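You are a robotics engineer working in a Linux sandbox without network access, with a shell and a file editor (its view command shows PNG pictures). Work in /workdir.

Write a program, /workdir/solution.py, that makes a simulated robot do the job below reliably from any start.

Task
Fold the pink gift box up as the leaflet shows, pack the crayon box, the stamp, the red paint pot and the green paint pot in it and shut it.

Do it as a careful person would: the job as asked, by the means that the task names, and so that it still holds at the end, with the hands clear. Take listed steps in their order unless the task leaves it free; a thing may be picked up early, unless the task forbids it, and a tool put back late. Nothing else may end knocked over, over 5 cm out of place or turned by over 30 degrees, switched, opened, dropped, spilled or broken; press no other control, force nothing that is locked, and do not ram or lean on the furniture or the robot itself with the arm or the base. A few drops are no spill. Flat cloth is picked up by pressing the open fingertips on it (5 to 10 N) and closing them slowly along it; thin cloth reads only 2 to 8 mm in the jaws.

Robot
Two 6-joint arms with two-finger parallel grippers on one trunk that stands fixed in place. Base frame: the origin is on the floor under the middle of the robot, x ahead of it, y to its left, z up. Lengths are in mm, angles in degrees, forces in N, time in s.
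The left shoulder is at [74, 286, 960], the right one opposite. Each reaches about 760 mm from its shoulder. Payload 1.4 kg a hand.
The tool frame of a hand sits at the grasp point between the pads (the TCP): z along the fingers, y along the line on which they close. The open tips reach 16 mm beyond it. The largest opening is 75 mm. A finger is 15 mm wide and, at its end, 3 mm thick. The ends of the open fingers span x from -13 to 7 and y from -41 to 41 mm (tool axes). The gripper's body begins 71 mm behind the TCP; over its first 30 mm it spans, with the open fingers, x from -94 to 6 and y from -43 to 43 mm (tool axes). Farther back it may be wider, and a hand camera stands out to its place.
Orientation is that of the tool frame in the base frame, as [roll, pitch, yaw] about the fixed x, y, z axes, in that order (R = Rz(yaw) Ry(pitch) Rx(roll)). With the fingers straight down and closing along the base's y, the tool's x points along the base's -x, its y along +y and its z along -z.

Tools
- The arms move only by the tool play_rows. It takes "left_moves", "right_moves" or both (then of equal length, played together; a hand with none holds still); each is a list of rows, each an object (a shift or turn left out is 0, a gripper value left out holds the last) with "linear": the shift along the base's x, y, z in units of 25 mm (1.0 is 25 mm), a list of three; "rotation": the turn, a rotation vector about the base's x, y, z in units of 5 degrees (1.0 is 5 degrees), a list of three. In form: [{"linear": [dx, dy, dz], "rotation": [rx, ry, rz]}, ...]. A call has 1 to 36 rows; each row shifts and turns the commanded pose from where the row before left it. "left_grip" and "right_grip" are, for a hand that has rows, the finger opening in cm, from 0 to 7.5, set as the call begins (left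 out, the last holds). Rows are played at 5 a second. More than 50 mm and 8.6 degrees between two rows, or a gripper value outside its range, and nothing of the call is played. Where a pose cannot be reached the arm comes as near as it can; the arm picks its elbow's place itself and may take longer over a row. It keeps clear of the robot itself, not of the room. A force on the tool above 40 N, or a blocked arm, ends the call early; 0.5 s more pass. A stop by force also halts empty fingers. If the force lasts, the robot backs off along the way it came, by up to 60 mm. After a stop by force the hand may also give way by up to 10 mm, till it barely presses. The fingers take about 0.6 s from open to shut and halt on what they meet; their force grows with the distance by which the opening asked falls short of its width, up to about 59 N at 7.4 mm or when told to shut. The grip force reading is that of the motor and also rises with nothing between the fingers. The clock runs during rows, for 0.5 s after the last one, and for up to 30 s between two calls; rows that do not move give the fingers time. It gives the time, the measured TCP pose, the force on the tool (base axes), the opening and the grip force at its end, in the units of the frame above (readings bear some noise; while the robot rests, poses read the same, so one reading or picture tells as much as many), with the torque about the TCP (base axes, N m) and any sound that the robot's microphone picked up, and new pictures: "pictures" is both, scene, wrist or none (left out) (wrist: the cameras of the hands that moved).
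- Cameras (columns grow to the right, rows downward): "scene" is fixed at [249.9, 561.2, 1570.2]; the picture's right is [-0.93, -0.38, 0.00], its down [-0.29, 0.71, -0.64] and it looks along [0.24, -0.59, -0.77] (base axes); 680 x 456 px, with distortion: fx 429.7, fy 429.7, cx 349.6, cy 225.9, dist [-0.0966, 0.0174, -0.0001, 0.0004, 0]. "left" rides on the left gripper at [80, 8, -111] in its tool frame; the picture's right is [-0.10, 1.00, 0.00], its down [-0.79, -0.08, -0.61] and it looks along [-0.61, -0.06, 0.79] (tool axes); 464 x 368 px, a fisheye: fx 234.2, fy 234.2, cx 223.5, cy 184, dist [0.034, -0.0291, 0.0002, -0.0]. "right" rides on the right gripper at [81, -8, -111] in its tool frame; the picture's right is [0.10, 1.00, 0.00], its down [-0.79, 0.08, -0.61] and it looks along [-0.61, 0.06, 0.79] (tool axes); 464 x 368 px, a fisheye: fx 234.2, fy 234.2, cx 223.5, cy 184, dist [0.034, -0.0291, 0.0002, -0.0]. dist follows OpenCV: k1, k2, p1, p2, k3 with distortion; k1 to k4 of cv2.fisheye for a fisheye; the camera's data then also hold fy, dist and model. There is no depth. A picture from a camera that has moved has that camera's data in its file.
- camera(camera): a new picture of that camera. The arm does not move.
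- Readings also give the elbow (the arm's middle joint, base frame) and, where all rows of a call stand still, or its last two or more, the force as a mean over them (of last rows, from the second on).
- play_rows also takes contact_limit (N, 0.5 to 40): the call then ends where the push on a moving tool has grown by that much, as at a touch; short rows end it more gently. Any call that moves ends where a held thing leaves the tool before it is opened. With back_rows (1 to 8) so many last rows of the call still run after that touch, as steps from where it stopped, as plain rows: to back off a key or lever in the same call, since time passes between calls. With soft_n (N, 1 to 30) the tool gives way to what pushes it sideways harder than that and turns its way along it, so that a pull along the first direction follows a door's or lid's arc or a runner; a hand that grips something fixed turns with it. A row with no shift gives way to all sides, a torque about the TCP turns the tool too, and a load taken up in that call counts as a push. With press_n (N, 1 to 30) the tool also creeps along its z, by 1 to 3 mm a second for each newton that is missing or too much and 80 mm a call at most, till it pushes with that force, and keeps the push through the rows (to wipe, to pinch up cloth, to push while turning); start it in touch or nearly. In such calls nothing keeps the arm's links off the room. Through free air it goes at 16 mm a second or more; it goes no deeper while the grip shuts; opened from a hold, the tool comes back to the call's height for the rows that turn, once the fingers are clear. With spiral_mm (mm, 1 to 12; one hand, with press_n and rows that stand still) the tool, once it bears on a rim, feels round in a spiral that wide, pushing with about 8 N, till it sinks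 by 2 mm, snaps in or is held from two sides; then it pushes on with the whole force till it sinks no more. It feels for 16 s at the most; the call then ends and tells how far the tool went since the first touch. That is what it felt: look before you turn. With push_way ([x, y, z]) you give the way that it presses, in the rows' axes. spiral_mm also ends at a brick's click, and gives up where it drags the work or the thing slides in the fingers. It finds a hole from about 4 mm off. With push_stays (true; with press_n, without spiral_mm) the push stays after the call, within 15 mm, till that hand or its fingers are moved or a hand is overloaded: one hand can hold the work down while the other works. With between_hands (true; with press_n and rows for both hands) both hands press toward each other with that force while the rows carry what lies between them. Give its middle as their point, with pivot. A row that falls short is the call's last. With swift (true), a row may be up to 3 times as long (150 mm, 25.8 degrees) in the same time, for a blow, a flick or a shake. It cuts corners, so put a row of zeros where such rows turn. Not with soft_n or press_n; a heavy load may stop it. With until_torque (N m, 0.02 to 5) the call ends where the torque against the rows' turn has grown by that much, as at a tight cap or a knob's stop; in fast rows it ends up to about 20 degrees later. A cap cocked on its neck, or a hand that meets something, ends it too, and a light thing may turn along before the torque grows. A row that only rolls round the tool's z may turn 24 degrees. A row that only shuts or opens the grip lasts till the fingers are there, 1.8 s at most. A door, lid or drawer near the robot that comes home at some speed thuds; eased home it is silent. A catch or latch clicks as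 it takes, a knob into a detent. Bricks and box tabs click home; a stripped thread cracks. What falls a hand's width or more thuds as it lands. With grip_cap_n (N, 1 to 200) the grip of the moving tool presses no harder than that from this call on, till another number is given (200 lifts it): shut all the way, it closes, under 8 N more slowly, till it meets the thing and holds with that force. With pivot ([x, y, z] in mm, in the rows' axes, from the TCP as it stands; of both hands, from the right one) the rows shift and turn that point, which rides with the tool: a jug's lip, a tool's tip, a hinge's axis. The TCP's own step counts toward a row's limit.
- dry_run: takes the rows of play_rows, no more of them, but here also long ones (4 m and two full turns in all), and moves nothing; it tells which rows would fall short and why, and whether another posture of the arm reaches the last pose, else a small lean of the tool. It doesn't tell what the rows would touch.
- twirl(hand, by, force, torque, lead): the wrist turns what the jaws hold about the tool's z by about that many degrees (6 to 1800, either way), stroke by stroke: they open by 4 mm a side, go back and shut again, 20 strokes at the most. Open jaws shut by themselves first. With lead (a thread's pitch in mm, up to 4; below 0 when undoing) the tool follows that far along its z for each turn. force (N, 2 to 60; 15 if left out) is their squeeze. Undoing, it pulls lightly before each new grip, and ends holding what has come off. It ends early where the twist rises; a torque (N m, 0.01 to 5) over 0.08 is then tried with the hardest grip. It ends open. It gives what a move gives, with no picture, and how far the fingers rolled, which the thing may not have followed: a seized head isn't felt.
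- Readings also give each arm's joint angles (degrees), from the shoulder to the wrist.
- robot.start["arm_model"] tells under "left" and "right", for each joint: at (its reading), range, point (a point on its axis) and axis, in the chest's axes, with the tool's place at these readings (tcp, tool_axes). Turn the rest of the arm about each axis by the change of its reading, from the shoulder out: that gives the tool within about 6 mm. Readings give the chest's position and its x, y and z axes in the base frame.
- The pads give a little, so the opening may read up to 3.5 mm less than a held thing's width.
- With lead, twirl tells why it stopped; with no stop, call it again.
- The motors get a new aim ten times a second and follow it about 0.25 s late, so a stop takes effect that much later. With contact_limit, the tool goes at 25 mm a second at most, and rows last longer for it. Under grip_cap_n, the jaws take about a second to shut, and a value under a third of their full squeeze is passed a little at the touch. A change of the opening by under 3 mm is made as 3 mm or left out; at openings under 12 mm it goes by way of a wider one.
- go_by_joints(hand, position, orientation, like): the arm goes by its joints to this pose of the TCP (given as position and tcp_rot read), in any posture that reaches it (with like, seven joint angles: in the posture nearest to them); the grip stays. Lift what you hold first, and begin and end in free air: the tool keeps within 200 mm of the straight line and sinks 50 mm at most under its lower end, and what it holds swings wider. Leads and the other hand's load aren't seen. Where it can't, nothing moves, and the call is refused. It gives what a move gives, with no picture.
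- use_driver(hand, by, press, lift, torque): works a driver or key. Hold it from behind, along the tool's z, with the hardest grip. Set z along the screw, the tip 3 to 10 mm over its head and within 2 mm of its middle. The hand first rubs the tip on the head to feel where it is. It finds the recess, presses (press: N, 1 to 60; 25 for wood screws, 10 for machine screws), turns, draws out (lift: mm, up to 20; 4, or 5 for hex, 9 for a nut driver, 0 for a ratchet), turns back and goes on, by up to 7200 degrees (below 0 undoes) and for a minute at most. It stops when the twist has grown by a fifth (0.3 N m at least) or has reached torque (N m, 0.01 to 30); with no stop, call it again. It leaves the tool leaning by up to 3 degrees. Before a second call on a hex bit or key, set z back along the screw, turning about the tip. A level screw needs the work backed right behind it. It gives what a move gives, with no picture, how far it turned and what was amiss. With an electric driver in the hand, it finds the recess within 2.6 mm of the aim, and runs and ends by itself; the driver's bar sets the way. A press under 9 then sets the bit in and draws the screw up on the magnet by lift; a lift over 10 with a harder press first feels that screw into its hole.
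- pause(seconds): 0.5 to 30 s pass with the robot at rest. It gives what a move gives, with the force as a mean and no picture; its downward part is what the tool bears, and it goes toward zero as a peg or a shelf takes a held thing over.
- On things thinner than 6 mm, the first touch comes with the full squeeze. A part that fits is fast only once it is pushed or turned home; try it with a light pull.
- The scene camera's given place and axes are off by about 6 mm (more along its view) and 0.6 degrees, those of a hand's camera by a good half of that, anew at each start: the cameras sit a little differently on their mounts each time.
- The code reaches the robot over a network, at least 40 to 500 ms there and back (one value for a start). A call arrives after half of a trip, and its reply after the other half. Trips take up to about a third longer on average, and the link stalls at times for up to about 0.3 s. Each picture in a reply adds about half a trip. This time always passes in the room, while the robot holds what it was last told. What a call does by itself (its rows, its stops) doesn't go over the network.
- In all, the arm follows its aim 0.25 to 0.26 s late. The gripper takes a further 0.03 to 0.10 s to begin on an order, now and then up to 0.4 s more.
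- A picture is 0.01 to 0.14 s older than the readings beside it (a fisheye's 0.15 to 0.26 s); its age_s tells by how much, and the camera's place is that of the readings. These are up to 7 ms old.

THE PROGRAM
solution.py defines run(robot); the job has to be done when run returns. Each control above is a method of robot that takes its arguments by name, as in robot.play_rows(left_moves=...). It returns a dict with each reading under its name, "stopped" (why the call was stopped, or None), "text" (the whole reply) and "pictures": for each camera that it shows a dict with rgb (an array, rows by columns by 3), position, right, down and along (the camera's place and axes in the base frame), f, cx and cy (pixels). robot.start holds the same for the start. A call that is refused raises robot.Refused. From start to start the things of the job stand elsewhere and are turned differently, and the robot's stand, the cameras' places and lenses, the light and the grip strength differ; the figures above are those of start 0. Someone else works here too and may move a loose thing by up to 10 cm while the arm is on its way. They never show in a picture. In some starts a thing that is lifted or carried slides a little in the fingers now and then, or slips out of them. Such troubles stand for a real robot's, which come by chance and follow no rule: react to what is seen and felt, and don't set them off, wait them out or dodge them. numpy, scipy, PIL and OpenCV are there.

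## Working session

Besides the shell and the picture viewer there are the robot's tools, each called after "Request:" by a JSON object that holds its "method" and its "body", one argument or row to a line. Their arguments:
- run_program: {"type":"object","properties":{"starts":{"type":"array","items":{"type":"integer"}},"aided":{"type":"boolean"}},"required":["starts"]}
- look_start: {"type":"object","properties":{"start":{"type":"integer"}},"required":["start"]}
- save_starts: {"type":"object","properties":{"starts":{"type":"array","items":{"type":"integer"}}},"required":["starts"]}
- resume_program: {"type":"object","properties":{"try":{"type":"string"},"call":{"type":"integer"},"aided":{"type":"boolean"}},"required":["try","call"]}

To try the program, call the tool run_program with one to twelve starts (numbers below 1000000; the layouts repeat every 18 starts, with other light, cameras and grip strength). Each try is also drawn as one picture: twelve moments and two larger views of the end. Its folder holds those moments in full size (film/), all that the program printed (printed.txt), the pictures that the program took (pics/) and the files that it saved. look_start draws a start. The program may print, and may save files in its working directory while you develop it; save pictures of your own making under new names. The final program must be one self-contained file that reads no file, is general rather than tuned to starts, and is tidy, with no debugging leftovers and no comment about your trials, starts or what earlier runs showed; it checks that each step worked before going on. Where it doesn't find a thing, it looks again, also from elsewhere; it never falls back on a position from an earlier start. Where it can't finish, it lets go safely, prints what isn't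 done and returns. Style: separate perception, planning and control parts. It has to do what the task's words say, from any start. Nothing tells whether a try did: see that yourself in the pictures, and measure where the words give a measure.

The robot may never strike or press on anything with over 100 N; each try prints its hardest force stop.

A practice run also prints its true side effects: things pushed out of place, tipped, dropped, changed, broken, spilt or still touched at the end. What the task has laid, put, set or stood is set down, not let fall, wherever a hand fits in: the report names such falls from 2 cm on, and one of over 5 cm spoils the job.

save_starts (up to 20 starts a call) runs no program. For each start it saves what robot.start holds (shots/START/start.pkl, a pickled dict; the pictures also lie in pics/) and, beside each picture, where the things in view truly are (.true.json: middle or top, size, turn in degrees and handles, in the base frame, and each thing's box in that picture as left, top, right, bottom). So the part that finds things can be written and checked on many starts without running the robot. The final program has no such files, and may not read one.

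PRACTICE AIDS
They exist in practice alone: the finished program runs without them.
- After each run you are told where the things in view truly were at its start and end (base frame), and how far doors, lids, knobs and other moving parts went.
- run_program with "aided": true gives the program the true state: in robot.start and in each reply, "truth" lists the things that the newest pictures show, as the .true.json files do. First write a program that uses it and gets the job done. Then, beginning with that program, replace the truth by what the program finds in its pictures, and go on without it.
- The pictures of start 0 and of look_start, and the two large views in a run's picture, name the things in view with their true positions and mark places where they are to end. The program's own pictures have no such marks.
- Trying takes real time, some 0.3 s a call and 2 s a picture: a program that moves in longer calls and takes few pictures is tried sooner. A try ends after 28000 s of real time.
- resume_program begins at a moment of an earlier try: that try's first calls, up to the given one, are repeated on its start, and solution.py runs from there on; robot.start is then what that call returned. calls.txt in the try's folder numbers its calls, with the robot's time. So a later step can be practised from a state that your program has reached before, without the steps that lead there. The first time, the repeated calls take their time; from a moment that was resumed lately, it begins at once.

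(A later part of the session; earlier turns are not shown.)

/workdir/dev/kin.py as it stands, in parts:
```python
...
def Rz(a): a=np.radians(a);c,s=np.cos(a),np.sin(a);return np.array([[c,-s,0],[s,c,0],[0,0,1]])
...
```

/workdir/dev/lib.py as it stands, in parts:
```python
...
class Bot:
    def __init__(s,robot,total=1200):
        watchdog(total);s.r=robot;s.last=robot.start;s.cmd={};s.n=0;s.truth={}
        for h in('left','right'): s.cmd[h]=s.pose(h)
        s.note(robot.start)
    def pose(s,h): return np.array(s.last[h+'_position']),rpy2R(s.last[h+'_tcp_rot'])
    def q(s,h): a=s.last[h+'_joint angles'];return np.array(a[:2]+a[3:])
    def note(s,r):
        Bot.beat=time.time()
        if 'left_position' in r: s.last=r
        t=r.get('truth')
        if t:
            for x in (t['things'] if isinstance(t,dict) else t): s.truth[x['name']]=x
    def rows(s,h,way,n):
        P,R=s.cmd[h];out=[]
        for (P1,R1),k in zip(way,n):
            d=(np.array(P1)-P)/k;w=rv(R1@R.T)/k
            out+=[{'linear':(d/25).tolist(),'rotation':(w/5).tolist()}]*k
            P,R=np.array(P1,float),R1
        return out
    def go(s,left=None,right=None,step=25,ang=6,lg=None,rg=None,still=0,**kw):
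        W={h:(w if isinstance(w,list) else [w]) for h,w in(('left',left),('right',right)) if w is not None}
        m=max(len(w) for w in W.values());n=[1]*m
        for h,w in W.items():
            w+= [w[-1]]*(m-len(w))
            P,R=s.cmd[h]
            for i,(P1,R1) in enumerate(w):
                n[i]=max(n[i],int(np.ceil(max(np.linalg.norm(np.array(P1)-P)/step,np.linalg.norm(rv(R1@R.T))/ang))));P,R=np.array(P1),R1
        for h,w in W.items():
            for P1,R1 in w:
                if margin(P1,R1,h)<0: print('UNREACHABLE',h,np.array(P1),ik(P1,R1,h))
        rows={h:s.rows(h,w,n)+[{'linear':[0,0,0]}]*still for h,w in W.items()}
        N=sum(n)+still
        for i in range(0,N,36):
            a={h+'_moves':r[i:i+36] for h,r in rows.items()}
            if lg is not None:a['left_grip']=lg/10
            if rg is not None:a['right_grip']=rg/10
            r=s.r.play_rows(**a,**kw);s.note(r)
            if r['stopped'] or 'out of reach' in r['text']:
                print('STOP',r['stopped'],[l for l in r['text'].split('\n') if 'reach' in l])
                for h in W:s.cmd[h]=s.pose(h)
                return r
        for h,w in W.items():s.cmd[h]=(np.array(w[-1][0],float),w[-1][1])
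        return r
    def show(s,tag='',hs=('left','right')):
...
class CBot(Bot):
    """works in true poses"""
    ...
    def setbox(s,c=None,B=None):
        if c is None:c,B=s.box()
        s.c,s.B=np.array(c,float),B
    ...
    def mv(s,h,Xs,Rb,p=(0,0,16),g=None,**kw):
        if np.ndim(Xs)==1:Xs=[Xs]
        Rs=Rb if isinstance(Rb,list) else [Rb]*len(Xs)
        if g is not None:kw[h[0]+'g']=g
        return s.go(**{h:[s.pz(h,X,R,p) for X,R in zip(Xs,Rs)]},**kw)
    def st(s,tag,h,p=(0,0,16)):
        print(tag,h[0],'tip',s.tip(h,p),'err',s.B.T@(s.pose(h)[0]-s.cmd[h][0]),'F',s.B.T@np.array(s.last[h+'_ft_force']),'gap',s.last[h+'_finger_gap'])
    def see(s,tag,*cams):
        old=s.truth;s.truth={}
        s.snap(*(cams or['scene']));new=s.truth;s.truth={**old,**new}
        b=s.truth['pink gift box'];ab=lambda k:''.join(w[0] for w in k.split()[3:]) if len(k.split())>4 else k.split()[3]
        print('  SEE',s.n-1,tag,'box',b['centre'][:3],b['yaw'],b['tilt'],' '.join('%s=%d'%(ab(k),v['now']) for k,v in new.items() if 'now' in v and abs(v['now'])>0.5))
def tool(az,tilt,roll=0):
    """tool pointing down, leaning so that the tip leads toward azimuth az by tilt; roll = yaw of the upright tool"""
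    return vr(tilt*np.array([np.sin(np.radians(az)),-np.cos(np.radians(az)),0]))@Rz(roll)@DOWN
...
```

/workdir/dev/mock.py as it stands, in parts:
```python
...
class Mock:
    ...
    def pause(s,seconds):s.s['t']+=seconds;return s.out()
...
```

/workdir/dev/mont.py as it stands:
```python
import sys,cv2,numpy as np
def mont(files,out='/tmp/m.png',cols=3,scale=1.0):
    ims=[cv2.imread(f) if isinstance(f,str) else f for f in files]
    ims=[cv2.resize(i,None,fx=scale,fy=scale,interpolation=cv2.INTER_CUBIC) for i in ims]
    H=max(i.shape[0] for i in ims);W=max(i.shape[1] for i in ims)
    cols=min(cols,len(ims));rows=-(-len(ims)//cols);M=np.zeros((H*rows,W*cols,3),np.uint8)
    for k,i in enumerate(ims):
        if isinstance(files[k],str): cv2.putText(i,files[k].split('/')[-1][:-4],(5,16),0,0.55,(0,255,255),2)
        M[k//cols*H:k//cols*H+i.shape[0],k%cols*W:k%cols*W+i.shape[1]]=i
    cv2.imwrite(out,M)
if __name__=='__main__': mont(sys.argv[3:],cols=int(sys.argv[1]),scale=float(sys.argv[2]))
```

Request:
{"method": "run_program", "body": {
  "starts": [11],
  "aided": true
}}

```text
start 11: the program ran to its end; ended at 24 s after 12 calls; force stops 0; side effects: gift box is still touched; picture: runs/016_start11/film.png
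truly, at the start (base frame, mm): pink gift box middle [401.0, 124.0, 741.0], turned -179.0 degrees; crayon box middle [475.0, -313.0, 757.0], turned -88.0 degrees; pink gift box inside top [402.0, 122.0, 743.0], turned -179.0 degrees; stamp middle [310.0, -309.0, 758.0], turned -97.0 degrees; red paint pot middle [394.0, -273.0, 763.0], turned -111.0 degrees; green paint pot middle [392.0, -349.0, 763.0], turned -71.0 degrees; pink gift box right back ear middle [295.0, 23.0, 741.0], turned to 0.0 degrees (shut 90.0, open 0.0); pink gift box right side middle [292.0, 122.0, 741.0], turned to 0.0 degrees (shut 90.0, open 0.0); goods board middle [390.0, -311.0, 744.0], turned -91.0 degrees; pink gift box right lid wing middle [307.0, -74.0, 741.0], turned to 0.0 degrees (shut 90.0, open 0.0); pink gift box back wall middle [404.0, 25.0, 741.0], turned to -0.0 degrees (shut 90.0, open 0.0); pink gift box lid flap middle [408.0, -158.0, 741.0], turned to 0.0 degrees (shut 90.0, open 0.0); pink gift box lid middle [406.0, -69.0, 741.0], turned to 0.0 degrees (shut 90.0, open 0.0); pink gift box right front ear middle [290.0, 223.0, 741.0], turned to -0.0 degrees (shut 90.0, open 0.0); pink gift box front wall middle [399.0, 223.0, 741.0], turned to -0.0 degrees (shut 90.0, open 0.0); pink gift box wall top middle [398.0, 249.0, 741.0], turned to -0.0 degrees (shut 90.0, open 0.0)
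truly, at the end (base frame, mm): pink gift box middle [394.0, 125.0, 741.0], turned -178.0 degrees; crayon box middle [475.0, -313.0, 757.0], turned -88.0 degrees; pink gift box inside top [394.0, 124.0, 743.0], turned -178.0 degrees; stamp middle [310.0, -309.0, 758.0], turned -97.0 degrees; red paint pot middle [394.0, -273.0, 763.0], turned -111.0 degrees; green paint pot middle [392.0, -349.0, 763.0], turned -71.0 degrees; pink gift box right side middle [285.0, 121.0, 744.0], turned to 7.5 degrees (shut 90.0, open 0.0); pink gift box right front ear middle [281.0, 223.0, 744.0], turned to 0.0 degrees (shut 90.0, open 0.0); pink gift box right back ear middle [290.0, 22.0, 744.0], turned to 0.0 degrees (shut 90.0, open 0.0); pink gift box front wall middle [390.0, 224.0, 742.0], turned to 0.0 degrees (shut 90.0, open 0.0); pink gift box wall top middle [389.0, 250.0, 742.0], turned to 0.0 degrees (shut 90.0, open 0.0); pink gift box back wall middle [398.0, 26.0, 742.0], turned to 0.0 degrees (shut 90.0, open 0.0); pink gift box inner wall middle [388.0, 276.0, 742.0], turned to 0.0 degrees (shut 90.0, open 0.0); pink gift box left side middle [503.0, 130.0, 742.0], turned to 0.0 degrees (shut 90.0, open 0.0); pink gift box left front ear middle [499.0, 231.0, 742.0], turned to 0.0 degrees (shut 90.0, open 0.0); pink gift box right lid wing middle [303.0, -75.0, 742.0], turned to 0.0 degrees (shut 90.0, open 0.0)
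truly, parts that move: pink gift box right back ear turns from 90 (shut) to 0 (open) degrees: 0 at the start, 0 to 0 on the way, 0 at the end; pink gift box right side turns from 90 (shut) to 0 (open) degrees: 0 at the start, 0 to 7.5 on the way, 7.5 at the end; pink gift box right lid wing turns from 90 (shut) to 0 (open) degrees: 0 at the start, 0 to 0 on the way, 0 at the end; pink gift box back wall turns from 90 (shut) to 0 (open) degrees: -0 at the start, -0 to -0 on the way, 0 at the end; pink gift box lid flap turns from 90 (shut) to 0 (open) degrees: 0 at the start, 0 to 0 on the way, 0 at the end; pink gift box lid turns from 90 (shut) to 0 (open) degrees: 0 at the start, 0 to 0 on the way, 0 at the end; pink gift box right front ear turns from 90 (shut) to 0 (open) degrees: -0 at the start, -0 to -0 on the way, 0 at the end; pink gift box front wall turns from 90 (shut) to 0 (open) degrees: -0 at the start, -0 to -0 on the way, 0 at the end
 y+ [-59.6  19.2   4.3] y- [-134.6   19.2    2.8] F [ 0.3 -0.6  1.4] gap 75.0 gf 0.1
press y+ [-59.2  18.7   1.2] y- [-133.8   18.8   -1.7] F [-9.6  0.6 29.4] gap 74.6 gf 0.0
sq y+ [-59.9  19.    1.1] y- [-130.9   19.1   -1.6] F [-8.1 -1.3 28.2] gap 71.0 gf 10.9
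  SEE 0 sq box [401.0, 124.0, 741.0] -179.0 0 
rot y+ [-64.6  15.4   1.6] y- [-102.7   14.5   16.2] F [-1.6  0.5 18.2] gap 40.8 gf 0.0
  SEE 1 rot box [397.0, 124.0, 741.0] -178.0 0 rs=7
rot y+ [-74.7  14.1   3.1] y- [-81.1  13.9   6.4] F [ 0.3  2.8 13.2] gap 7.2 gf 0.1
  SEE 2 rot box [389.0, 124.0, 741.0] -177.0 0 rs=7
open y+ [-68.1  20.1   3.5] y- [-130.3   16.    43.8] F [-2.4 -0.5  5.2] gap 74.2 gf 0.1
  SEE 3 open box [394.0, 125.0, 741.0] -178.0 0 rs=7
```

```bash
cd /workdir; cat runs/016_start11/calls.txt
cat > solution.py <<'E'
import sys,os,time
sys.path.insert(0,'/workdir/dev')
from lib import *
def run(robot):
    b=CBot(robot,600);b.setbox([397,124,740],Rz(1.9));h='left'
    g=75;pi=(0,g/2,16);R0=tool(0,1,-90)
    b.mv(h,[-63,20,40],tool(180,20,-90),(0,20,16));b.mv(h,[-63,20,30],R0,pi,g=g);b.see('free',h)
    b.mv(h,[-63,20,3],R0,pi,still=1);b.both('',h)
    b.rel(h,[0,0,-36],still=1,step=12);b.both('press',h)
    b.rel(h,[0,0,0],lg=0,grip_cap_n=12,still=2);b.both('sq',h);b.see('sq',h)
    for i in range(8):
        g=b.last['left_finger_gap']
        if g<10:break
        b.arc(h,[0,6,0],(0,g/2,16),2,d=(0,0,-2));b.both('rot',h);b.see('rot',h)
    b.rel(h,[0,0,0],lg=75,still=3);b.both('open',h);b.see('open',h,'scene')
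E
timeout 60 python3 dev/mock.py 11 | tail -3
```

```text
1 4.5 s play_rows
2 5.8 s play_rows
3 7.5 s play_rows
4 13.7 s play_rows
5 14.1 s camera
6 17.5 s play_rows
7 17.8 s camera
8 19.5 s play_rows
9 19.9 s camera
10 22.7 s play_rows
11 23.1 s camera
12 23.6 s camera
open y+ [-62.3  20.1 -32.2] y- [-137.3   20.1  -33.6] F [-0.2 -0.4  0. ] gap 75.0 gf 0.1
  SEE 2 open box [401.0, 124.0, 741.0] -179.0 0 
MOCK DONE calls 10 t 9.600000000000001
```

```bash
cd /workdir; sed -i "s|b.mv(h,\[-63,20,40\],tool(180,20,-90),(0,20,16));|b.rel(h,[0,0,80],lg=40,still=2);b.cmd[h]=b.pose(h);|" solution.py; timeout 60 python3 dev/mock.py 11 | tail -1
```

```text
MOCK DONE calls 10 t 10.000000000000002
```

Request:
{"method": "resume_program", "body": {
  "try": "016_start11",
  "call": 7,
  "aided": true
}}

```text
start 11: the program ran to its end; ended at 35 s after 10 calls; force stops 1, the hardest at 40 N; side effects: gift box right side is still touched; picture: runs/017_start11/film.png
truly, at the start (base frame, mm): pink gift box middle [401.0, 124.0, 741.0], turned -179.0 degrees; crayon box middle [475.0, -313.0, 757.0], turned -88.0 degrees; pink gift box inside top [402.0, 122.0, 743.0], turned -179.0 degrees; stamp middle [310.0, -309.0, 758.0], turned -97.0 degrees; red paint pot middle [394.0, -273.0, 763.0], turned -111.0 degrees; green paint pot middle [392.0, -349.0, 763.0], turned -71.0 degrees; pink gift box right back ear middle [295.0, 23.0, 741.0], turned to 0.0 degrees (shut 90.0, open 0.0); pink gift box right side middle [292.0, 122.0, 741.0], turned to 0.0 degrees (shut 90.0, open 0.0); goods board middle [390.0, -311.0, 744.0], turned -91.0 degrees; pink gift box right lid wing middle [307.0, -74.0, 741.0], turned to 0.0 degrees (shut 90.0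, open 0.0); pink gift box back wall middle [404.0, 25.0, 741.0], turned to -0.0 degrees (shut 90.0, open 0.0); pink gift box lid flap middle [408.0, -158.0, 741.0], turned to 0.0 degrees (shut 90.0, open 0.0); pink gift box lid middle [406.0, -69.0, 741.0], turned to 0.0 degrees (shut 90.0, open 0.0); pink gift box right front ear middle [290.0, 223.0, 741.0], turned to -0.0 degrees (shut 90.0, open 0.0); pink gift box front wall middle [399.0, 223.0, 741.0], turned to -0.0 degrees (shut 90.0, open 0.0); pink gift box wall top middle [398.0, 249.0, 741.0], turned to -0.0 degrees (shut 90.0, open 0.0)
truly, at the end (base frame, mm): pink gift box middle [442.0, 117.0, 742.0], turned 178.0 degrees; crayon box middle [475.0, -313.0, 757.0], turned -88.0 degrees; pink gift box inside top [442.0, 115.0, 743.0], turned 178.0 degrees; stamp middle [310.0, -309.0, 758.0], turned -97.0 degrees; red paint pot middle [394.0, -273.0, 763.0], turned -111.0 degrees; green paint pot middle [392.0, -349.0, 763.0], turned -71.0 degrees; pink gift box right side middle [333.0, 122.0, 742.0], turned to 2.0 degrees (shut 90.0, open 0.0); pink gift box right front ear middle [338.0, 223.0, 742.0], turned to -0.0 degrees (shut 90.0, open 0.0); pink gift box right back ear middle [329.0, 23.0, 742.0], turned to 0.0 degrees (shut 90.0, open 0.0); pink gift box front wall middle [447.0, 216.0, 742.0], turned to 0.0 degrees (shut 90.0, open 0.0); pink gift box wall top middle [448.0, 242.0, 742.0], turned to -0.0 degrees (shut 90.0, open 0.0); pink gift box back wall middle [438.0, 18.0, 742.0], turned to -0.0 degrees (shut 90.0, open 0.0); pink gift box inner wall middle [449.0, 267.0, 742.0], turned to 0.0 degrees (shut 90.0, open 0.0); pink gift box right lid wing middle [335.0, -75.0, 742.0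], turned to 0.2 degrees (shut 90.0, open 0.0); pink gift box lid middle [434.0, -76.0, 742.0], turned to -0.0 degrees (shut 90.0, open 0.0); pink gift box left side middle [551.0, 112.0, 742.0], turned to -0.0 degrees (shut 90.0, open 0.0)
truly, parts that move: pink gift box right back ear turns from 90 (shut) to 0 (open) degrees: 0 at the start, 0 to 0 on the way, 0 at the end; pink gift box right side turns from 90 (shut) to 0 (open) degrees: 0 at the start, 0 to 7.5 on the way, 2 at the end; pink gift box right lid wing turns from 90 (shut) to 0 (open) degrees: 0 at the start, 0 to 0.2 on the way, 0.2 at the end; pink gift box back wall turns from 90 (shut) to 0 (open) degrees: -0 at the start, -0 to 0.3 on the way, -0 at the end; pink gift box lid flap turns from 90 (shut) to 0 (open) degrees: 0 at the start, 0 to 0 on the way, 0 at the end; pink gift box lid turns from 90 (shut) to 0 (open) degrees: 0 at the start, 0 to 0 on the way, -0 at the end; pink gift box right front ear turns from 90 (shut) to 0 (open) degrees: -0 at the start, -0 to -0 on the way, -0 at the end; pink gift box front wall turns from 90 (shut) to 0 (open) degrees: -0 at the start, -0 to -0 on the way, 0 at the end
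  SEE 0 free box [395.0, 124.0, 742.0] -178.0 0 rs=7
 y+ [-63.6  16.    7.8] y- [-138.    16.4    7. ] F [ 0.4 -0.   0.1] gap 74.4 gf 0.0
STOP stopped in row 2 (left hand): the force on the tool passed its limit at 40 N (the readings are from after the stop); the commanded pose is now the measured one []
press y+ [-63.1  16.    4.5] y- [-137.5   16.1    3.5] F [0.6 0.3 0.2] gap 74.4 gf 0.2
sq y+ [-102.4   17.2    5.4] y- [-103.2   17.3    5.4] F [-1.3  1.3  1.8] gap 0.8 gf 0.1
  SEE 1 sq box [425.0, 124.0, 743.0] -179.0 1 rs=3
open y+ [-66.1  17.6   4.7] y- [-141.1   17.6    4.5] F [-0.2  0.2  1.3] gap 75.0 gf 0.0
  SEE 2 open box [442.0, 117.0, 742.0] 178.0 0 rs=2
```

```bash
cd /workdir; grep -h TQ runs/*/printed.txt | head -40; python3 - <<'E'
import pickle
d=pickle.load(open('runs/016_start11/snap000.pkl','rb'))
print(d['last']['text'])
print([k for k in d['last']])
E
```

```text
   TQ l tau [-0.21  0.06  0.33  0.24  0.18 -0.04] dq [-0.11 -0.23  0.22 -0.39  0.07 -0.21]
   TQ r tau [ 0.22  0.98  0.56  0.08 -0.04  0.  ] dq [ 0.13  0.27  0.28 -0.2  -0.1  -0.11]
   TQ r tau [ 0.15  0.88  0.32 -0.1  -0.04 -0.04] dq [ 0.13  0.57  0.35 -0.66 -0.13 -0.21]
   TQ r tau [-0.21  3.71  2.37  0.58  0.11 -0.  ] dq [-0.08  1.58  0.86 -1.36 -0.16 -0.31]
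   TQ r tau [ 0.3   5.45  3.93  1.23 -0.04 -0.  ] dq [-0.08  2.18  1.92 -2.81 -0.19 -0.41]
   TQ l tau [ 0.27  0.24  0.03 -0.06 -0.24  0.09] dq [ 0.07  0.39  0.03 -0.12  0.11 -0.17]
   TQ l tau [ 0.03  0.16  0.3   0.12 -0.02  0.08] dq [ 0.07  0.21  0.11 -0.31  0.11 -0.17]
   TQ l tau [-0.15  0.11  0.01 -0.02  0.08 -0.04] dq [-0.1   0.45 -0.28 -0.2   0.09 -0.04]
   TQ l tau [ 0.05  0.   -0.52 -0.32 -0.09 -0.06] dq [-0.26  0.41 -0.38 -0.08 -0.02 -0.21]
   TQ l tau [-0.03 -0.06 -0.8  -0.53 -0.03 -0.07] dq [-0.31  0.66 -0.49 -0.46  0.26 -0.36]
   TQ l tau [-0.01 -0.07 -1.   -0.71 -0.05 -0.14] dq [-0.46  0.72 -0.51 -1.02  0.45 -0.61]
t: 13.7
left_position: [302.7, 130.3, 757.5]
left_tcp_rot: [174.8, -1.3, 93.1]
left_ft_force: [-8.1, -1.5, 28.2]
left_mean force: [-7.84, -0.76, 28.41]
left_torque: [-0.04, -0.33, -0.05]
left_finger_gap: 71.0
left_gripper_force: 10.9
left_joint angles: [43.5, 29.8, 0.0, 123.9, 23.6, 94.7, -43.6]
left_elbow: [170.0, 196.2, 1189.0]
right_position: [290.7, -266.2, 1011.1]
right_tcp_rot: [179.6, -0.2, -180.0]
right_ft_force: [-0.3, -0.2, -0.4]
right_mean force: [0.04, -0.08, 0.07]
right_torque: [-0.01, -0.03, 0.0]
right_finger_gap: 75.0
right_gripper_force: 0.0
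right_joint angles: [6.8, 1.4, 0.0, 96.2, 82.5, 89.6, 6.8]
right_elbow: [85.9, -297.2, 1224.1]
left joints allow a turn about the tool's z of: [70.0, -170.0]
chest position: [-0.3, -0.1, 959.9]
chest axes: [[1.0, 0.0, 0.0005], [0.0, 1.0, 0.0002], [-0.0005, -0.0002, 1.0]]
['stopped', 'text', 't', 'left_position', 'left_tcp_rot', 'left_ft_force', 'left_mean force', 'left_torque', 'left_finger_gap', 'left_gripper_force', 'left_joint angles', 'left_elbow', 'right_position', 'right_tcp_rot', 'right_ft_force', 'right_mean force', 'right_torque', 'right_finger_gap', 'right_gripper_force', 'right_joint angles', 'right_elbow', "left joints allow a turn about the tool's z of", 'chest position', 'chest axes', 'truth']
```

```bash
cd /workdir; python3 - <<'E'
s=open('dev/lib.py').read()
s=s.replace("""        s.note(robot.start)
    def pose""","""        s.note(robot.start);s.log=[]
        if robot.start['t']>0:s.restore()
    def save(s):
        L=s.last;s.log.append(dict(t=L['t'],key=(L['left_position'],L['right_position']),cmd=dict(s.cmd),box=(getattr(s,'c',None),getattr(s,'B',None)),last={k:v for k,v in L.items() if k not in('pictures','truth','text')}))
        pickle.dump(s.log,open('state.pkl','wb'))
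    def restore(s):
        import glob
        L=s.last;best=None
        for f in sorted(glob.glob('/workdir/runs/*/state.pkl')):
            for e in pickle.load(open(f,'rb')):
                d=abs(e['t']-L['t'])+np.abs(np.array(e['key'])-(L['left_position'],L['right_position'])).max()
                if d<3 and(best is None or d<best[0]):best=(d,e,f)
        if best:s.cmd=dict(best[1]['cmd']);s.c,s.B=best[1]['box'];print('restored',best[0],best[2])
        else:print('NOT RESTORED')
    def pose""")
s=s.replace("""                for h in W:s.cmd[h]=s.pose(h)
                return r
        for h,w in W.items():s.cmd[h]=(np.array(w[-1][0],float),w[-1][1])
        return r""","""                for h in W:s.cmd[h]=s.pose(h)
                s.save();return r
        for h,w in W.items():s.cmd[h]=(np.array(w[-1][0],float),w[-1][1])
        s.save();return r""")
s=s.replace("s.n+=1\n        return out","s.n+=1\n        s.save();return out")
s=s.replace("'%s=%d'%","'%s=%.1f'%")
open('dev/lib.py','w').write(s)
E
cat > solution.py <<'E'
import sys,os,time
sys.path.insert(0,'/workdir/dev')
from lib import *
def run(robot):
    b=CBot(robot,600);b.setbox([401.3,124,740],Rz(1.25));h='left'
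    g=75;pi=(0,g/2,16);R0=tool(0,1,-90)
    b.mv(h,[[-60,20,100],[-60,20,10]],R0,pi,g=g);b.mv(h,[-60,20,3],R0,pi,still=1);b.both('',h)
    b.rel(h,[-12,0,-36],still=1,step=12);b.both('press',h)
    b.rel(h,[0,0,0],lg=0,grip_cap_n=14,still=2);b.both('sq',h);b.see('sq',h)
    g=b.last['left_finger_gap']
    b.arc(h,[0,12,0],(0,g/2,16),3,d=(0,0,-4));b.both('rot',h);b.see('rot',h)
    for i in range(8):
        g=b.last['left_finger_gap']
        if b.last['left_gripper_force']<1:break
        b.arc(h,[0,5,0],(0,g/2,16),1,d=(0,0,-2));b.both('rot',h);b.see('rot',h)
    b.rel(h,[0,0,70],lg=60,still=1);b.see('open',h)
E
timeout 60 python3 dev/mock.py 11 | tail -1
```

```text
MOCK DONE calls 9 t 10.200000000000001
```

Request:
{"method": "run_program", "body": {
  "starts": [11],
  "aided": true
}}

```text
start 11: the program ran to its end; ended at 24 s after 13 calls; force stops 0; side effects: none; picture: runs/018_start11/film.png
truly, at the start (base frame, mm): pink gift box middle [401.0, 124.0, 741.0], turned -179.0 degrees; crayon box middle [475.0, -313.0, 757.0], turned -88.0 degrees; pink gift box inside top [402.0, 122.0, 743.0], turned -179.0 degrees; stamp middle [310.0, -309.0, 758.0], turned -97.0 degrees; red paint pot middle [394.0, -273.0, 763.0], turned -111.0 degrees; green paint pot middle [392.0, -349.0, 763.0], turned -71.0 degrees; pink gift box right back ear middle [295.0, 23.0, 741.0], turned to 0.0 degrees (shut 90.0, open 0.0); pink gift box right side middle [292.0, 122.0, 741.0], turned to 0.0 degrees (shut 90.0, open 0.0); goods board middle [390.0, -311.0, 744.0], turned -91.0 degrees; pink gift box right lid wing middle [307.0, -74.0, 741.0], turned to 0.0 degrees (shut 90.0, open 0.0); pink gift box back wall middle [404.0, 25.0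, 741.0], turned to -0.0 degrees (shut 90.0, open 0.0); pink gift box lid flap middle [408.0, -158.0, 741.0], turned to 0.0 degrees (shut 90.0, open 0.0); pink gift box lid middle [406.0, -69.0, 741.0], turned to 0.0 degrees (shut 90.0, open 0.0); pink gift box right front ear middle [290.0, 223.0, 741.0], turned to -0.0 degrees (shut 90.0, open 0.0); pink gift box front wall middle [399.0, 223.0, 741.0], turned to -0.0 degrees (shut 90.0, open 0.0); pink gift box wall top middle [398.0, 249.0, 741.0], turned to -0.0 degrees (shut 90.0, open 0.0)
truly, at the end (base frame, mm): pink gift box middle [396.0, 124.0, 742.0], turned -178.0 degrees; crayon box middle [475.0, -313.0, 757.0], turned -88.0 degrees; pink gift box inside top [396.0, 122.0, 743.0], turned -178.0 degrees; stamp middle [310.0, -309.0, 758.0], turned -97.0 degrees; red paint pot middle [394.0, -273.0, 763.0], turned -111.0 degrees; green paint pot middle [392.0, -349.0, 763.0], turned -71.0 degrees; pink gift box right side middle [287.0, 120.0, 744.0], turned to 6.9 degrees (shut 90.0, open 0.0); pink gift box right front ear middle [284.0, 222.0, 744.0], turned to 0.0 degrees (shut 90.0, open 0.0); pink gift box right back ear middle [290.0, 22.0, 744.0], turned to 0.0 degrees (shut 90.0, open 0.0); pink gift box front wall middle [392.0, 223.0, 742.0], turned to 0.0 degrees (shut 90.0, open 0.0); pink gift box wall top middle [392.0, 249.0, 742.0], turned to -0.0 degrees (shut 90.0, open 0.0); pink gift box back wall middle [399.0, 25.0, 742.0], turned to 0.0 degrees (shut 90.0, open 0.0); pink gift box inner wall middle [391.0, 274.0, 742.0], turned to -0.0 degrees (shut 90.0, open 0.0); pink gift box left side middle [505.0, 127.0, 742.0], turned to 0.0 degrees (shut 90.0, open 0.0); pink gift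 box right lid wing middle [303.0, -76.0, 742.0], turned to 0.0 degrees (shut 90.0, open 0.0); pink gift box left front ear middle [501.0, 229.0, 742.0], turned to 0.0 degrees (shut 90.0, open 0.0)
truly, parts that move: pink gift box right back ear turns from 90 (shut) to 0 (open) degrees: 0 at the start, 0 to 0 on the way, 0 at the end; pink gift box right side turns from 90 (shut) to 0 (open) degrees: 0 at the start, 0 to 23.1 on the way, 6.9 at the end; pink gift box right lid wing turns from 90 (shut) to 0 (open) degrees: 0 at the start, 0 to 0 on the way, 0 at the end; pink gift box back wall turns from 90 (shut) to 0 (open) degrees: -0 at the start, -0 to -0 on the way, 0 at the end; pink gift box lid flap turns from 90 (shut) to 0 (open) degrees: 0 at the start, 0 to 0 on the way, 0 at the end; pink gift box lid turns from 90 (shut) to 0 (open) degrees: 0 at the start, 0 to 0 on the way, 0 at the end; pink gift box right front ear turns from 90 (shut) to 0 (open) degrees: -0 at the start, -0 to -0 on the way, 0 at the end; pink gift box front wall turns from 90 (shut) to 0 (open) degrees: -0 at the start, -0 to -0 on the way, 0 at the end
 y+ [-60.   18.9   3.9] y- [-135.    18.8    2.5] F [ 0.3 -0.3  1.4] gap 75.0 gf 0.1
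press y+ [-61.1  16.3   1.6] y- [-135.8   16.6   -1.5] F [-0.2  0.4 28.5] gap 74.8 gf 0.0
sq y+ [-70.4  18.    1.2] y- [-133.4   18.    -1.6] F [-3.5 -1.6 29.1] gap 63.0 gf 8.9
  SEE 0 sq box [399.0, 124.0, 741.0] -178.0 0 
rot y+ [-69.6  17.2   1.2] y- [-130.9   17.2   10.3] F [-4.3 -2.  24.1] gap 62.0 gf 11.6
  SEE 1 rot box [399.0, 124.0, 741.0] -178.0 0 rs=15.9
rot y+ [-70.3  17.9   1. ] y- [-128.5   17.6   15.3] F [-2.8 -0.9 23.3] gap 60.0 gf 8.8
  SEE 2 rot box [400.0, 124.0, 741.0] -178.0 0 rs=23.1
rot y+ [-72.1  16.5   1.6] y- [-115.5   15.6   16. ] F [ 0.9 -2.2 19.2] gap 45.8 gf 0.0
  SEE 3 rot box [397.0, 124.0, 741.0] -178.0 0 rs=6.9
  SEE 4 open box [396.0, 124.0, 742.0] -178.0 0 rs=6.9
```

```bash
cd /workdir; cat > solution.py <<'E'
import sys,os,time
sys.path.insert(0,'/workdir/dev')
from lib import *
def run(robot):
    b=CBot(robot,600);b.setbox([396,124,740],Rz(2));h='left'
    g=75;pi=(0,g/2,16);R0=tool(0,1,-90)
    b.mv(h,[[-62,20,40],[-62,20,10]],R0,pi,g=g);b.mv(h,[-62,20,3],R0,pi,still=1);b.both('',h)
    b.rel(h,[-6,0,-25],still=1,step=12);b.both('press',h)
    b.rel(h,[0,0,0],lg=0,grip_cap_n=9,still=1);b.both('sq',h);b.see('sq',h)
    for i in range(8):
        g=b.last['left_finger_gap']
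        b.arc(h,[0,7,0],(0,g/2,16),2,d=(0,0,-2));b.both('rot',h);b.see('rot',h)
        if b.last['left_gripper_force']<1:break
    b.rel(h,[0,0,0],lg=75,still=2);b.see('open',h)
E
timeout 60 python3 dev/mock.py 11 | tail -1
```

```text
MOCK DONE calls 9 t 9.000000000000002
```

Request:
{"method": "resume_program", "body": {
  "try": "018_start11",
  "call": 13,
  "aided": true
}}

```text
start 11: the program ran to its end; ended at 47 s after 13 calls; force stops 0; side effects: gift box is still touched; picture: runs/019_start11/film.png
truly, at the start (base frame, mm): pink gift box middle [401.0, 124.0, 741.0], turned -179.0 degrees; crayon box middle [475.0, -313.0, 757.0], turned -88.0 degrees; pink gift box inside top [402.0, 122.0, 743.0], turned -179.0 degrees; stamp middle [310.0, -309.0, 758.0], turned -97.0 degrees; red paint pot middle [394.0, -273.0, 763.0], turned -111.0 degrees; green paint pot middle [392.0, -349.0, 763.0], turned -71.0 degrees; pink gift box right back ear middle [295.0, 23.0, 741.0], turned to 0.0 degrees (shut 90.0, open 0.0); pink gift box right side middle [292.0, 122.0, 741.0], turned to 0.0 degrees (shut 90.0, open 0.0); goods board middle [390.0, -311.0, 744.0], turned -91.0 degrees; pink gift box right lid wing middle [307.0, -74.0, 741.0], turned to 0.0 degrees (shut 90.0, open 0.0); pink gift box back wall middle [404.0, 25.0, 741.0], turned to -0.0 degrees (shut 90.0, open 0.0); pink gift box lid flap middle [408.0, -158.0, 741.0], turned to 0.0 degrees (shut 90.0, open 0.0); pink gift box lid middle [406.0, -69.0, 741.0], turned to 0.0 degrees (shut 90.0, open 0.0); pink gift box right front ear middle [290.0, 223.0, 741.0], turned to -0.0 degrees (shut 90.0, open 0.0); pink gift box front wall middle [399.0, 223.0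, 741.0], turned to -0.0 degrees (shut 90.0, open 0.0); pink gift box wall top middle [398.0, 249.0, 741.0], turned to -0.0 degrees (shut 90.0, open 0.0)
truly, at the end (base frame, mm): pink gift box middle [398.0, 125.0, 741.0], turned -178.0 degrees; crayon box middle [475.0, -313.0, 757.0], turned -88.0 degrees; pink gift box inside top [398.0, 124.0, 743.0], turned -178.0 degrees; stamp middle [310.0, -309.0, 758.0], turned -97.0 degrees; red paint pot middle [394.0, -273.0, 763.0], turned -111.0 degrees; green paint pot middle [392.0, -349.0, 763.0], turned -71.0 degrees; pink gift box right side middle [289.0, 122.0, 745.0], turned to 10.1 degrees (shut 90.0, open 0.0); pink gift box right front ear middle [286.0, 224.0, 745.0], turned to 0.0 degrees (shut 90.0, open 0.0); pink gift box right back ear middle [292.0, 24.0, 745.0], turned to 0.0 degrees (shut 90.0, open 0.0); pink gift box front wall middle [395.0, 225.0, 742.0], turned to 0.0 degrees (shut 90.0, open 0.0); pink gift box wall top middle [394.0, 251.0, 742.0], turned to -0.0 degrees (shut 90.0, open 0.0); pink gift box back wall middle [400.0, 26.0, 741.0], turned to 0.0 degrees (shut 90.0, open 0.0); pink gift box inner wall middle [393.0, 276.0, 742.0], turned to -0.0 degrees (shut 90.0, open 0.0); pink gift box left side middle [507.0, 128.0, 742.0], turned to 0.0 degrees (shut 90.0, open 0.0); pink gift box right lid wing middle [304.0, -73.0, 742.0], turned to 0.0 degrees (shut 90.0, open 0.0); pink gift box left front ear middle [504.0, 230.0, 742.0], turned to 0.0 degrees (shut 90.0, open 0.0)
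truly, parts that move: pink gift box right back ear turns from 90 (shut) to 0 (open) degrees: 0 at the start, 0 to 0 on the way, 0 at the end; pink gift box right side turns from 90 (shut) to 0 (open) degrees: 0 at the start, 0 to 26.9 on the way, 10.1 at the end; pink gift box right lid wing turns from 90 (shut) to 0 (open) degrees: 0 at the start, 0 to 0 on the way, 0 at the end; pink gift box back wall turns from 90 (shut) to 0 (open) degrees: -0 at the start, -0 to -0 on the way, 0 at the end; pink gift box lid flap turns from 90 (shut) to 0 (open) degrees: 0 at the start, 0 to 0 on the way, 0 at the end; pink gift box lid turns from 90 (shut) to 0 (open) degrees: 0 at the start, 0 to 0 on the way, 0 at the end; pink gift box right front ear turns from 90 (shut) to 0 (open) degrees: -0 at the start, -0 to -0 on the way, 0 at the end; pink gift box front wall turns from 90 (shut) to 0 (open) degrees: -0 at the start, -0 to -0 on the way, 0 at the end
restored 0.29999999999999716 /workdir/runs/018_start11/state.pkl
 y+ [-62.2  19.    4.1] y- [-136.9   19.2    2.9] F [-0.1  0.3  2.6] gap 74.8 gf 0.0
press y+ [-62.8  18.6   1.7] y- [-137.5   18.7   -1.2] F [-1.8  2.1 22.2] gap 74.8 gf 0.1
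sq y+ [-65.2  19.2   1.9] y- [-134.1   19.2   -0.9] F [-1.1  1.4 19.9] gap 69.0 gf 7.8
  SEE 0 sq box [394.0, 124.0, 741.0] -178.0 0 rs=6.8
rot y+ [-66.   19.7   1.7] y- [-131.8   19.5    6.1] F [-2.9 -2.7 18.1] gap 66.0 gf 9.4
  SEE 1 rot box [394.0, 124.0, 741.0] -178.0 0 rs=16.4
rot y+ [-67.7  18.7   2.2] y- [-129.    18.2   14.2] F [-2.5 -1.7 16. ] gap 62.4 gf 6.9
  SEE 2 rot box [394.0, 124.0, 741.0] -178.0 0 rs=26.9
rot y+ [-76.6  16.8   2.3] y- [-107.8   16.2   12.3] F [ 1.3 -0.5 11.7] gap 32.8 gf 0.1
  SEE 3 rot box [390.0, 123.0, 742.0] -177.0 0 rs=10.1
  SEE 4 open box [397.0, 125.0, 741.0] -178.0 0 rs=10.1
```

```bash
cd /workdir; cat > solution.py <<'E'
import sys,os,time
sys.path.insert(0,'/workdir/dev')
from lib import *
def run(robot):
    b=CBot(robot,600);b.setbox([398,125,740],Rz(2));h='left'
    b.rel(h,[0,0,60])
    p=(0,-37.5,16)
    b.mv(h,[-150,40,50],tool(0,30,-90),p,g=75)
    RR=tool(70,20,60)
    b.mv('right',[[40,-40,100],[40,-40,10]],RR,g=0);b.mv('right',[40,-40,3],RR);b.rel('right',[-8,-12,-42],step=14);b.st('hold','right')
    b.mv(h,[[-142,40,10],[-140,40,2]],tool(0,30,-90),p,still=1);b.st('',h,p)
    b.mv(h,[-112,40,4],tool(0,30,-90),p,step=8);b.st('',h,p);b.see('in',h)
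    b.mv(h,[-100,40,10],tool(0,15,-90),p,step=8);b.st('',h,p);b.see('in',h)
    b.mv(h,[-135,40,10],tool(0,15,-90),p);b.see('rel',h)
    def at(th,r=30):return [-86.5-r*np.cos(np.radians(th)),40,1.3+r*np.sin(np.radians(th))]
    R=tool(0,10,-90)
    b.mv(h,[-105,40,18],R,p)
    for th in(90,110,130,150):
        b.mv(h,[at(t) for t in range(70,th+1,20)],R,p,step=10,still=1);b.st('th%d'%th,h,p);b.see('in',h)
        b.mv(h,[at(t) for t in range(th-20,49,-20)],R,p);b.st('',h,p);b.see('rel',h)
    b.r.pause(seconds=20);b.see('later',h)
E
timeout 60 python3 dev/mock.py 11 | grep -i "unreach\|MOCK\|Error"
```

```text
UNREACHABLE left [ 272.    36.9 1071.9] [ 45.9  27.7  48.  103.8  90.2  45.8]
   mock: unreachable left [ 272.   37. 1032.] [46. 23. 65. 92. 90. 46.]
   mock: unreachable left [ 272.   37. 1052.] [46. 25. 57. 97. 90. 46.]
   mock: unreachable left [ 272.   37. 1072.] [ 46.  28.  48. 104.  90.  46.]
   mock: unreachable left [ 272.   44. 1056.] [47. 24. 57. 98. 93. 41.]
   mock: unreachable left [ 271.   52. 1040.] [48. 22. 64. 93. 95. 36.]
MOCK DONE calls 31 t 50.0
```

Request:
{"method": "resume_program", "body": {
  "try": "019_start11",
  "call": 26,
  "aided": true
}}

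```text
start 11: the program ran to its end; ended at 103 s after 31 calls; force stops 0; side effects: gift box is still touched; picture: runs/020_start11/film.png
truly, at the start (base frame, mm): pink gift box middle [401.0, 124.0, 741.0], turned -179.0 degrees; crayon box middle [475.0, -313.0, 757.0], turned -88.0 degrees; pink gift box inside top [402.0, 122.0, 743.0], turned -179.0 degrees; stamp middle [310.0, -309.0, 758.0], turned -97.0 degrees; red paint pot middle [394.0, -273.0, 763.0], turned -111.0 degrees; green paint pot middle [392.0, -349.0, 763.0], turned -71.0 degrees; pink gift box right back ear middle [295.0, 23.0, 741.0], turned to 0.0 degrees (shut 90.0, open 0.0); pink gift box right side middle [292.0, 122.0, 741.0], turned to 0.0 degrees (shut 90.0, open 0.0); goods board middle [390.0, -311.0, 744.0], turned -91.0 degrees; pink gift box right lid wing middle [307.0, -74.0, 741.0], turned to 0.0 degrees (shut 90.0, open 0.0); pink gift box back wall middle [404.0, 25.0, 741.0], turned to -0.0 degrees (shut 90.0, open 0.0); pink gift box lid flap middle [408.0, -158.0, 741.0], turned to 0.0 degrees (shut 90.0, open 0.0); pink gift box lid middle [406.0, -69.0, 741.0], turned to 0.0 degrees (shut 90.0, open 0.0); pink gift box right front ear middle [290.0, 223.0, 741.0], turned to -0.0 degrees (shut 90.0, open 0.0); pink gift box front wall middle [399.0, 223.0, 741.0], turned to -0.0 degrees (shut 90.0, open 0.0); pink gift box wall top middle [398.0, 249.0, 741.0], turned to -0.0 degrees (shut 90.0, open 0.0)
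truly, at the end (base frame, mm): pink gift box middle [407.0, 132.0, 741.0], turned 179.0 degrees; pink gift box inside top [407.0, 130.0, 743.0], turned 179.0 degrees; stamp middle [310.0, -309.0, 758.0], turned -97.0 degrees; pink gift box right side middle [299.0, 135.0, 746.0], turned to 11.8 degrees (shut 90.0, open 0.0); pink gift box back wall middle [405.0, 33.0, 741.0], turned to 0.0 degrees (shut 90.0, open 0.0); pink gift box left side middle [516.0, 130.0, 742.0], turned to 0.0 degrees (shut 90.0, open 0.0); pink gift box right front ear middle [301.0, 236.0, 746.0], turned to 0.0 degrees (shut 90.0, open 0.0); pink gift box left back ear middle [514.0, 31.0, 742.0], turned to 0.1 degrees (shut 90.0, open 0.0); pink gift box front wall middle [410.0, 231.0, 742.0], turned to 0.0 degrees (shut 90.0, open 0.0); pink gift box wall top middle [410.0, 257.0, 742.0], turned to -0.0 degrees (shut 90.0, open 0.0); pink gift box right back ear middle [297.0, 36.0, 746.0], turned to 0.0 degrees (shut 90.0, open 0.0); pink gift box lid middle [403.0, -61.0, 742.0], turned to -0.0 degrees (shut 90.0, open 0.0); pink gift box inner wall middle [411.0, 283.0, 742.0], turned to -0.0 degrees (shut 90.0, open 0.0); pink gift box left lid wing middle [502.0, -66.0, 742.0], turned to 0.0 degrees (shut 90.0, open 0.0); pink gift box left front ear middle [519.0, 231.0, 742.0], turned to 0.0 degrees (shut 90.0, open 0.0); pink gift box right lid wing middle [304.0, -62.0, 742.0], turned to 0.0 degrees (shut 90.0, open 0.0)
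truly, parts that move: pink gift box right back ear turns from 90 (shut) to 0 (open) degrees: 0 at the start, 0 to 0 on the way, 0 at the end; pink gift box right side turns from 90 (shut) to 0 (open) degrees: 0 at the start, 0 to 26.9 on the way, 11.8 at the end; pink gift box right lid wing turns from 90 (shut) to 0 (open) degrees: 0 at the start, 0 to 0 on the way, 0 at the end; pink gift box back wall turns from 90 (shut) to 0 (open) degrees: -0 at the start, -0 to -0 on the way, 0 at the end; pink gift box lid flap turns from 90 (shut) to 0 (open) degrees: 0 at the start, 0 to 0 on the way, 0 at the end; pink gift box lid turns from 90 (shut) to 0 (open) degrees: 0 at the start, 0 to 0 on the way, -0 at the end; pink gift box right front ear turns from 90 (shut) to 0 (open) degrees: -0 at the start, -0 to -0 on the way, 0 at the end; pink gift box front wall turns from 90 (shut) to 0 (open) degrees: -0 at the start, -0 to -0 on the way, 0 at the end
p [-117.2   51.2    7.5] err [-15.7  10.1  -5. ] F [-4.6  2.2 -0.7] gap 75.0
  SEE 1 in box [407.0, 132.0, 741.0] 179.0 0 rs=16.4
  SEE 2 rel box [407.0, 132.0, 741.0] 179.0 0 rs=11.8
STOP None ['left hand out of reach, approached as far as the arm can: row 2 (row 2: the arm would meet the other arm; short by 6.0 mm and 0.0 degrees)']
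th90 l tip [-101.7   39.8   23.7] err [0. 0. 0.] F [-1.2  1.1 -0.6] gap 75.0
  SEE 3 in box [407.0, 132.0, 741.0] 179.0 0 rs=11.8
STOP None ['left hand out of reach, approached as far as the arm can: row 1 (row 1: the arm would meet the other arm; short by 8.0 mm and 0.0 degrees)']
 l tip [-101.7   39.8   23.7] err [0. 0. 0.] F [-1.8  1.2  0.1] gap 75.0
  SEE 4 rel box [407.0, 132.0, 741.0] 179.0 0 rs=11.8
STOP None ['left hand out of reach, approached as far as the arm can: row 1 (row 1: the arm would meet the other arm; short by 8.0 mm and 0.0 degrees)']
th110 l tip [-101.7   39.8   23.7] err [0. 0. 0.] F [-1.4 -0.3 -0.3] gap 75.0
  SEE 5 in box [407.0, 132.0, 741.0] 179.0 0 rs=11.8
STOP None ['left hand out of reach, approached as far as the arm can: row 1 (row 1: the arm would meet the other arm; short by 17.0 mm and 0.0 degrees)']
 l tip [-101.7   39.8   23.7] err [0. 0. 0.] F [-2.  -0.2 -0.3] gap 75.0
  SEE 6 rel box [407.0, 132.0, 741.0] 179.0 0 rs=11.8
STOP None ['left hand out of reach, approached as far as the arm can: row 1 (row 1: the arm would meet the other arm; short by 8.0 mm and 0.0 degrees)']
th130 l tip [-101.7   39.8   23.7] err [0. 0. 0.] F [-0.4  0.4 -0.1] gap 75.0
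  SEE 7 in box [407.0, 132.0, 741.0] 179.0 0 rs=11.8
STOP None ['left hand out of reach, approached as far as the arm can: row 1 (row 1: the arm would meet the other arm; short by 13.0 mm and 0.0 degrees)']
 l tip [-101.7   39.8   23.7] err [0. 0. 0.] F [ 0.1 -0.3 -1. ] gap 75.0
  SEE 8 rel box [407.0, 132.0, 741.0] 179.0 0 rs=11.8
STOP None ['left hand out of reach, approached as far as the arm can: row 1 (row 1: the arm would meet the other arm; short by 8.0 mm and 0.0 degrees)']
th150 l tip [-101.7   39.8   23.7] err [0. 0. 0.] F [-1.3  0.4 -1.5] gap 75.0
  SEE 9 in box [407.0, 132.0, 741.0] 179.0 0 rs=11.8
STOP None ['left hand out of reach, approached as far as the arm can: row 1 (row 1: the arm would meet the other arm; short by 18.0 mm and 0.0 degrees)']
 l tip [-101.7   39.8   23.7] err [0. 0. 0.] F [-1.1  0.6 -0.4] gap 75.0
  SEE 10 rel box [407.0, 132.0, 741.0] 179.0 0 rs=11.8
  SEE 11 later box [407.0, 132.0, 741.0] 179.0 0 rs=11.8
```

```bash
cd /workdir; tail -3 runs/019_start11/calls.txt; ls runs | tail -2
```

```text
24 43.0 s camera
25 46.5 s play_rows
26 46.9 s camera
019_start11
020_start11
```

```bash
cd /workdir; head -12 runs/020_start11/printed.txt | cut -c1-250; ls runs/020_start11/pics runs/020_start11/film; f=(runs/020_start11/pics/*left.png); python3 dev/mont.py 3 1.0 ${f[1]} ${f[2]} ${f[3]} runs/020_start11/film/0[468]*.png
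```

```text
restored 0.5999999999999872 /workdir/runs/019_start11/state.pkl
hold r tip [ 40.5 -43.7  -1.4] err [ 8.1  8.6 37.6] F [ 3.2  3.3 13.1] gap 0.0
 l tip [-140.6   38.8    2.6] err [-0.4 -1.1  0.2] F [-1.2  2.5  3.3] gap 75.0
 l tip [-125.8   42.1    2.3] err [-12.    0.8  -3.2] F [-7.5  1.4  6.4] gap 75.0
  SEE 0 in box [399.0, 126.0, 741.0] -179.0 0 rs=10.7
 l tip [-117.2   51.2    7.5] err [-15.7  10.1  -5. ] F [-4.6  2.2 -0.7] gap 75.0
  SEE 1 in box [407.0, 132.0, 741.0] 179.0 0 rs=16.4
  SEE 2 rel box [407.0, 132.0, 741.0] 179.0 0 rs=11.8
STOP None ['left hand out of reach, approached as far as the arm can: row 2 (row 2: the arm would meet the other arm; short by 6.0 mm and 0.0 degrees)']
th90 l tip [-101.7   39.8   23.7] err [0. 0. 0.] F [-1.2  1.1 -0.6] gap 75.0
  SEE 3 in box [407.0, 132.0, 741.0] 179.0 0 rs=11.8
STOP None ['left hand out of reach, approached as far as the arm can: row 1 (row 1: the arm would meet the other arm; short by 8.0 mm and 0.0 degrees)']
runs/020_start11/film:
00_23s.png
01_29s.png
02_35s.png
03_40s.png
04_47s.png
05_56s.png
06_62s.png
07_68s.png
08_74s.png
09_80s.png
10_102s.png
11_103s.png

runs/020_start11/pics:
036_left.json
036_left.png
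046_left.json
046_left.png
048_left.json
048_left.png
050_left.json
050_left.png
054_left.json
054_left.png
056_left.json
056_left.png
058_left.json
058_left.png
061_left.json
061_left.png
063_left.json
063_left.png
065_left.json
065_left.png
067_left.json
067_left.png
070_left.json
070_left.png
073_left.json
073_left.png
```

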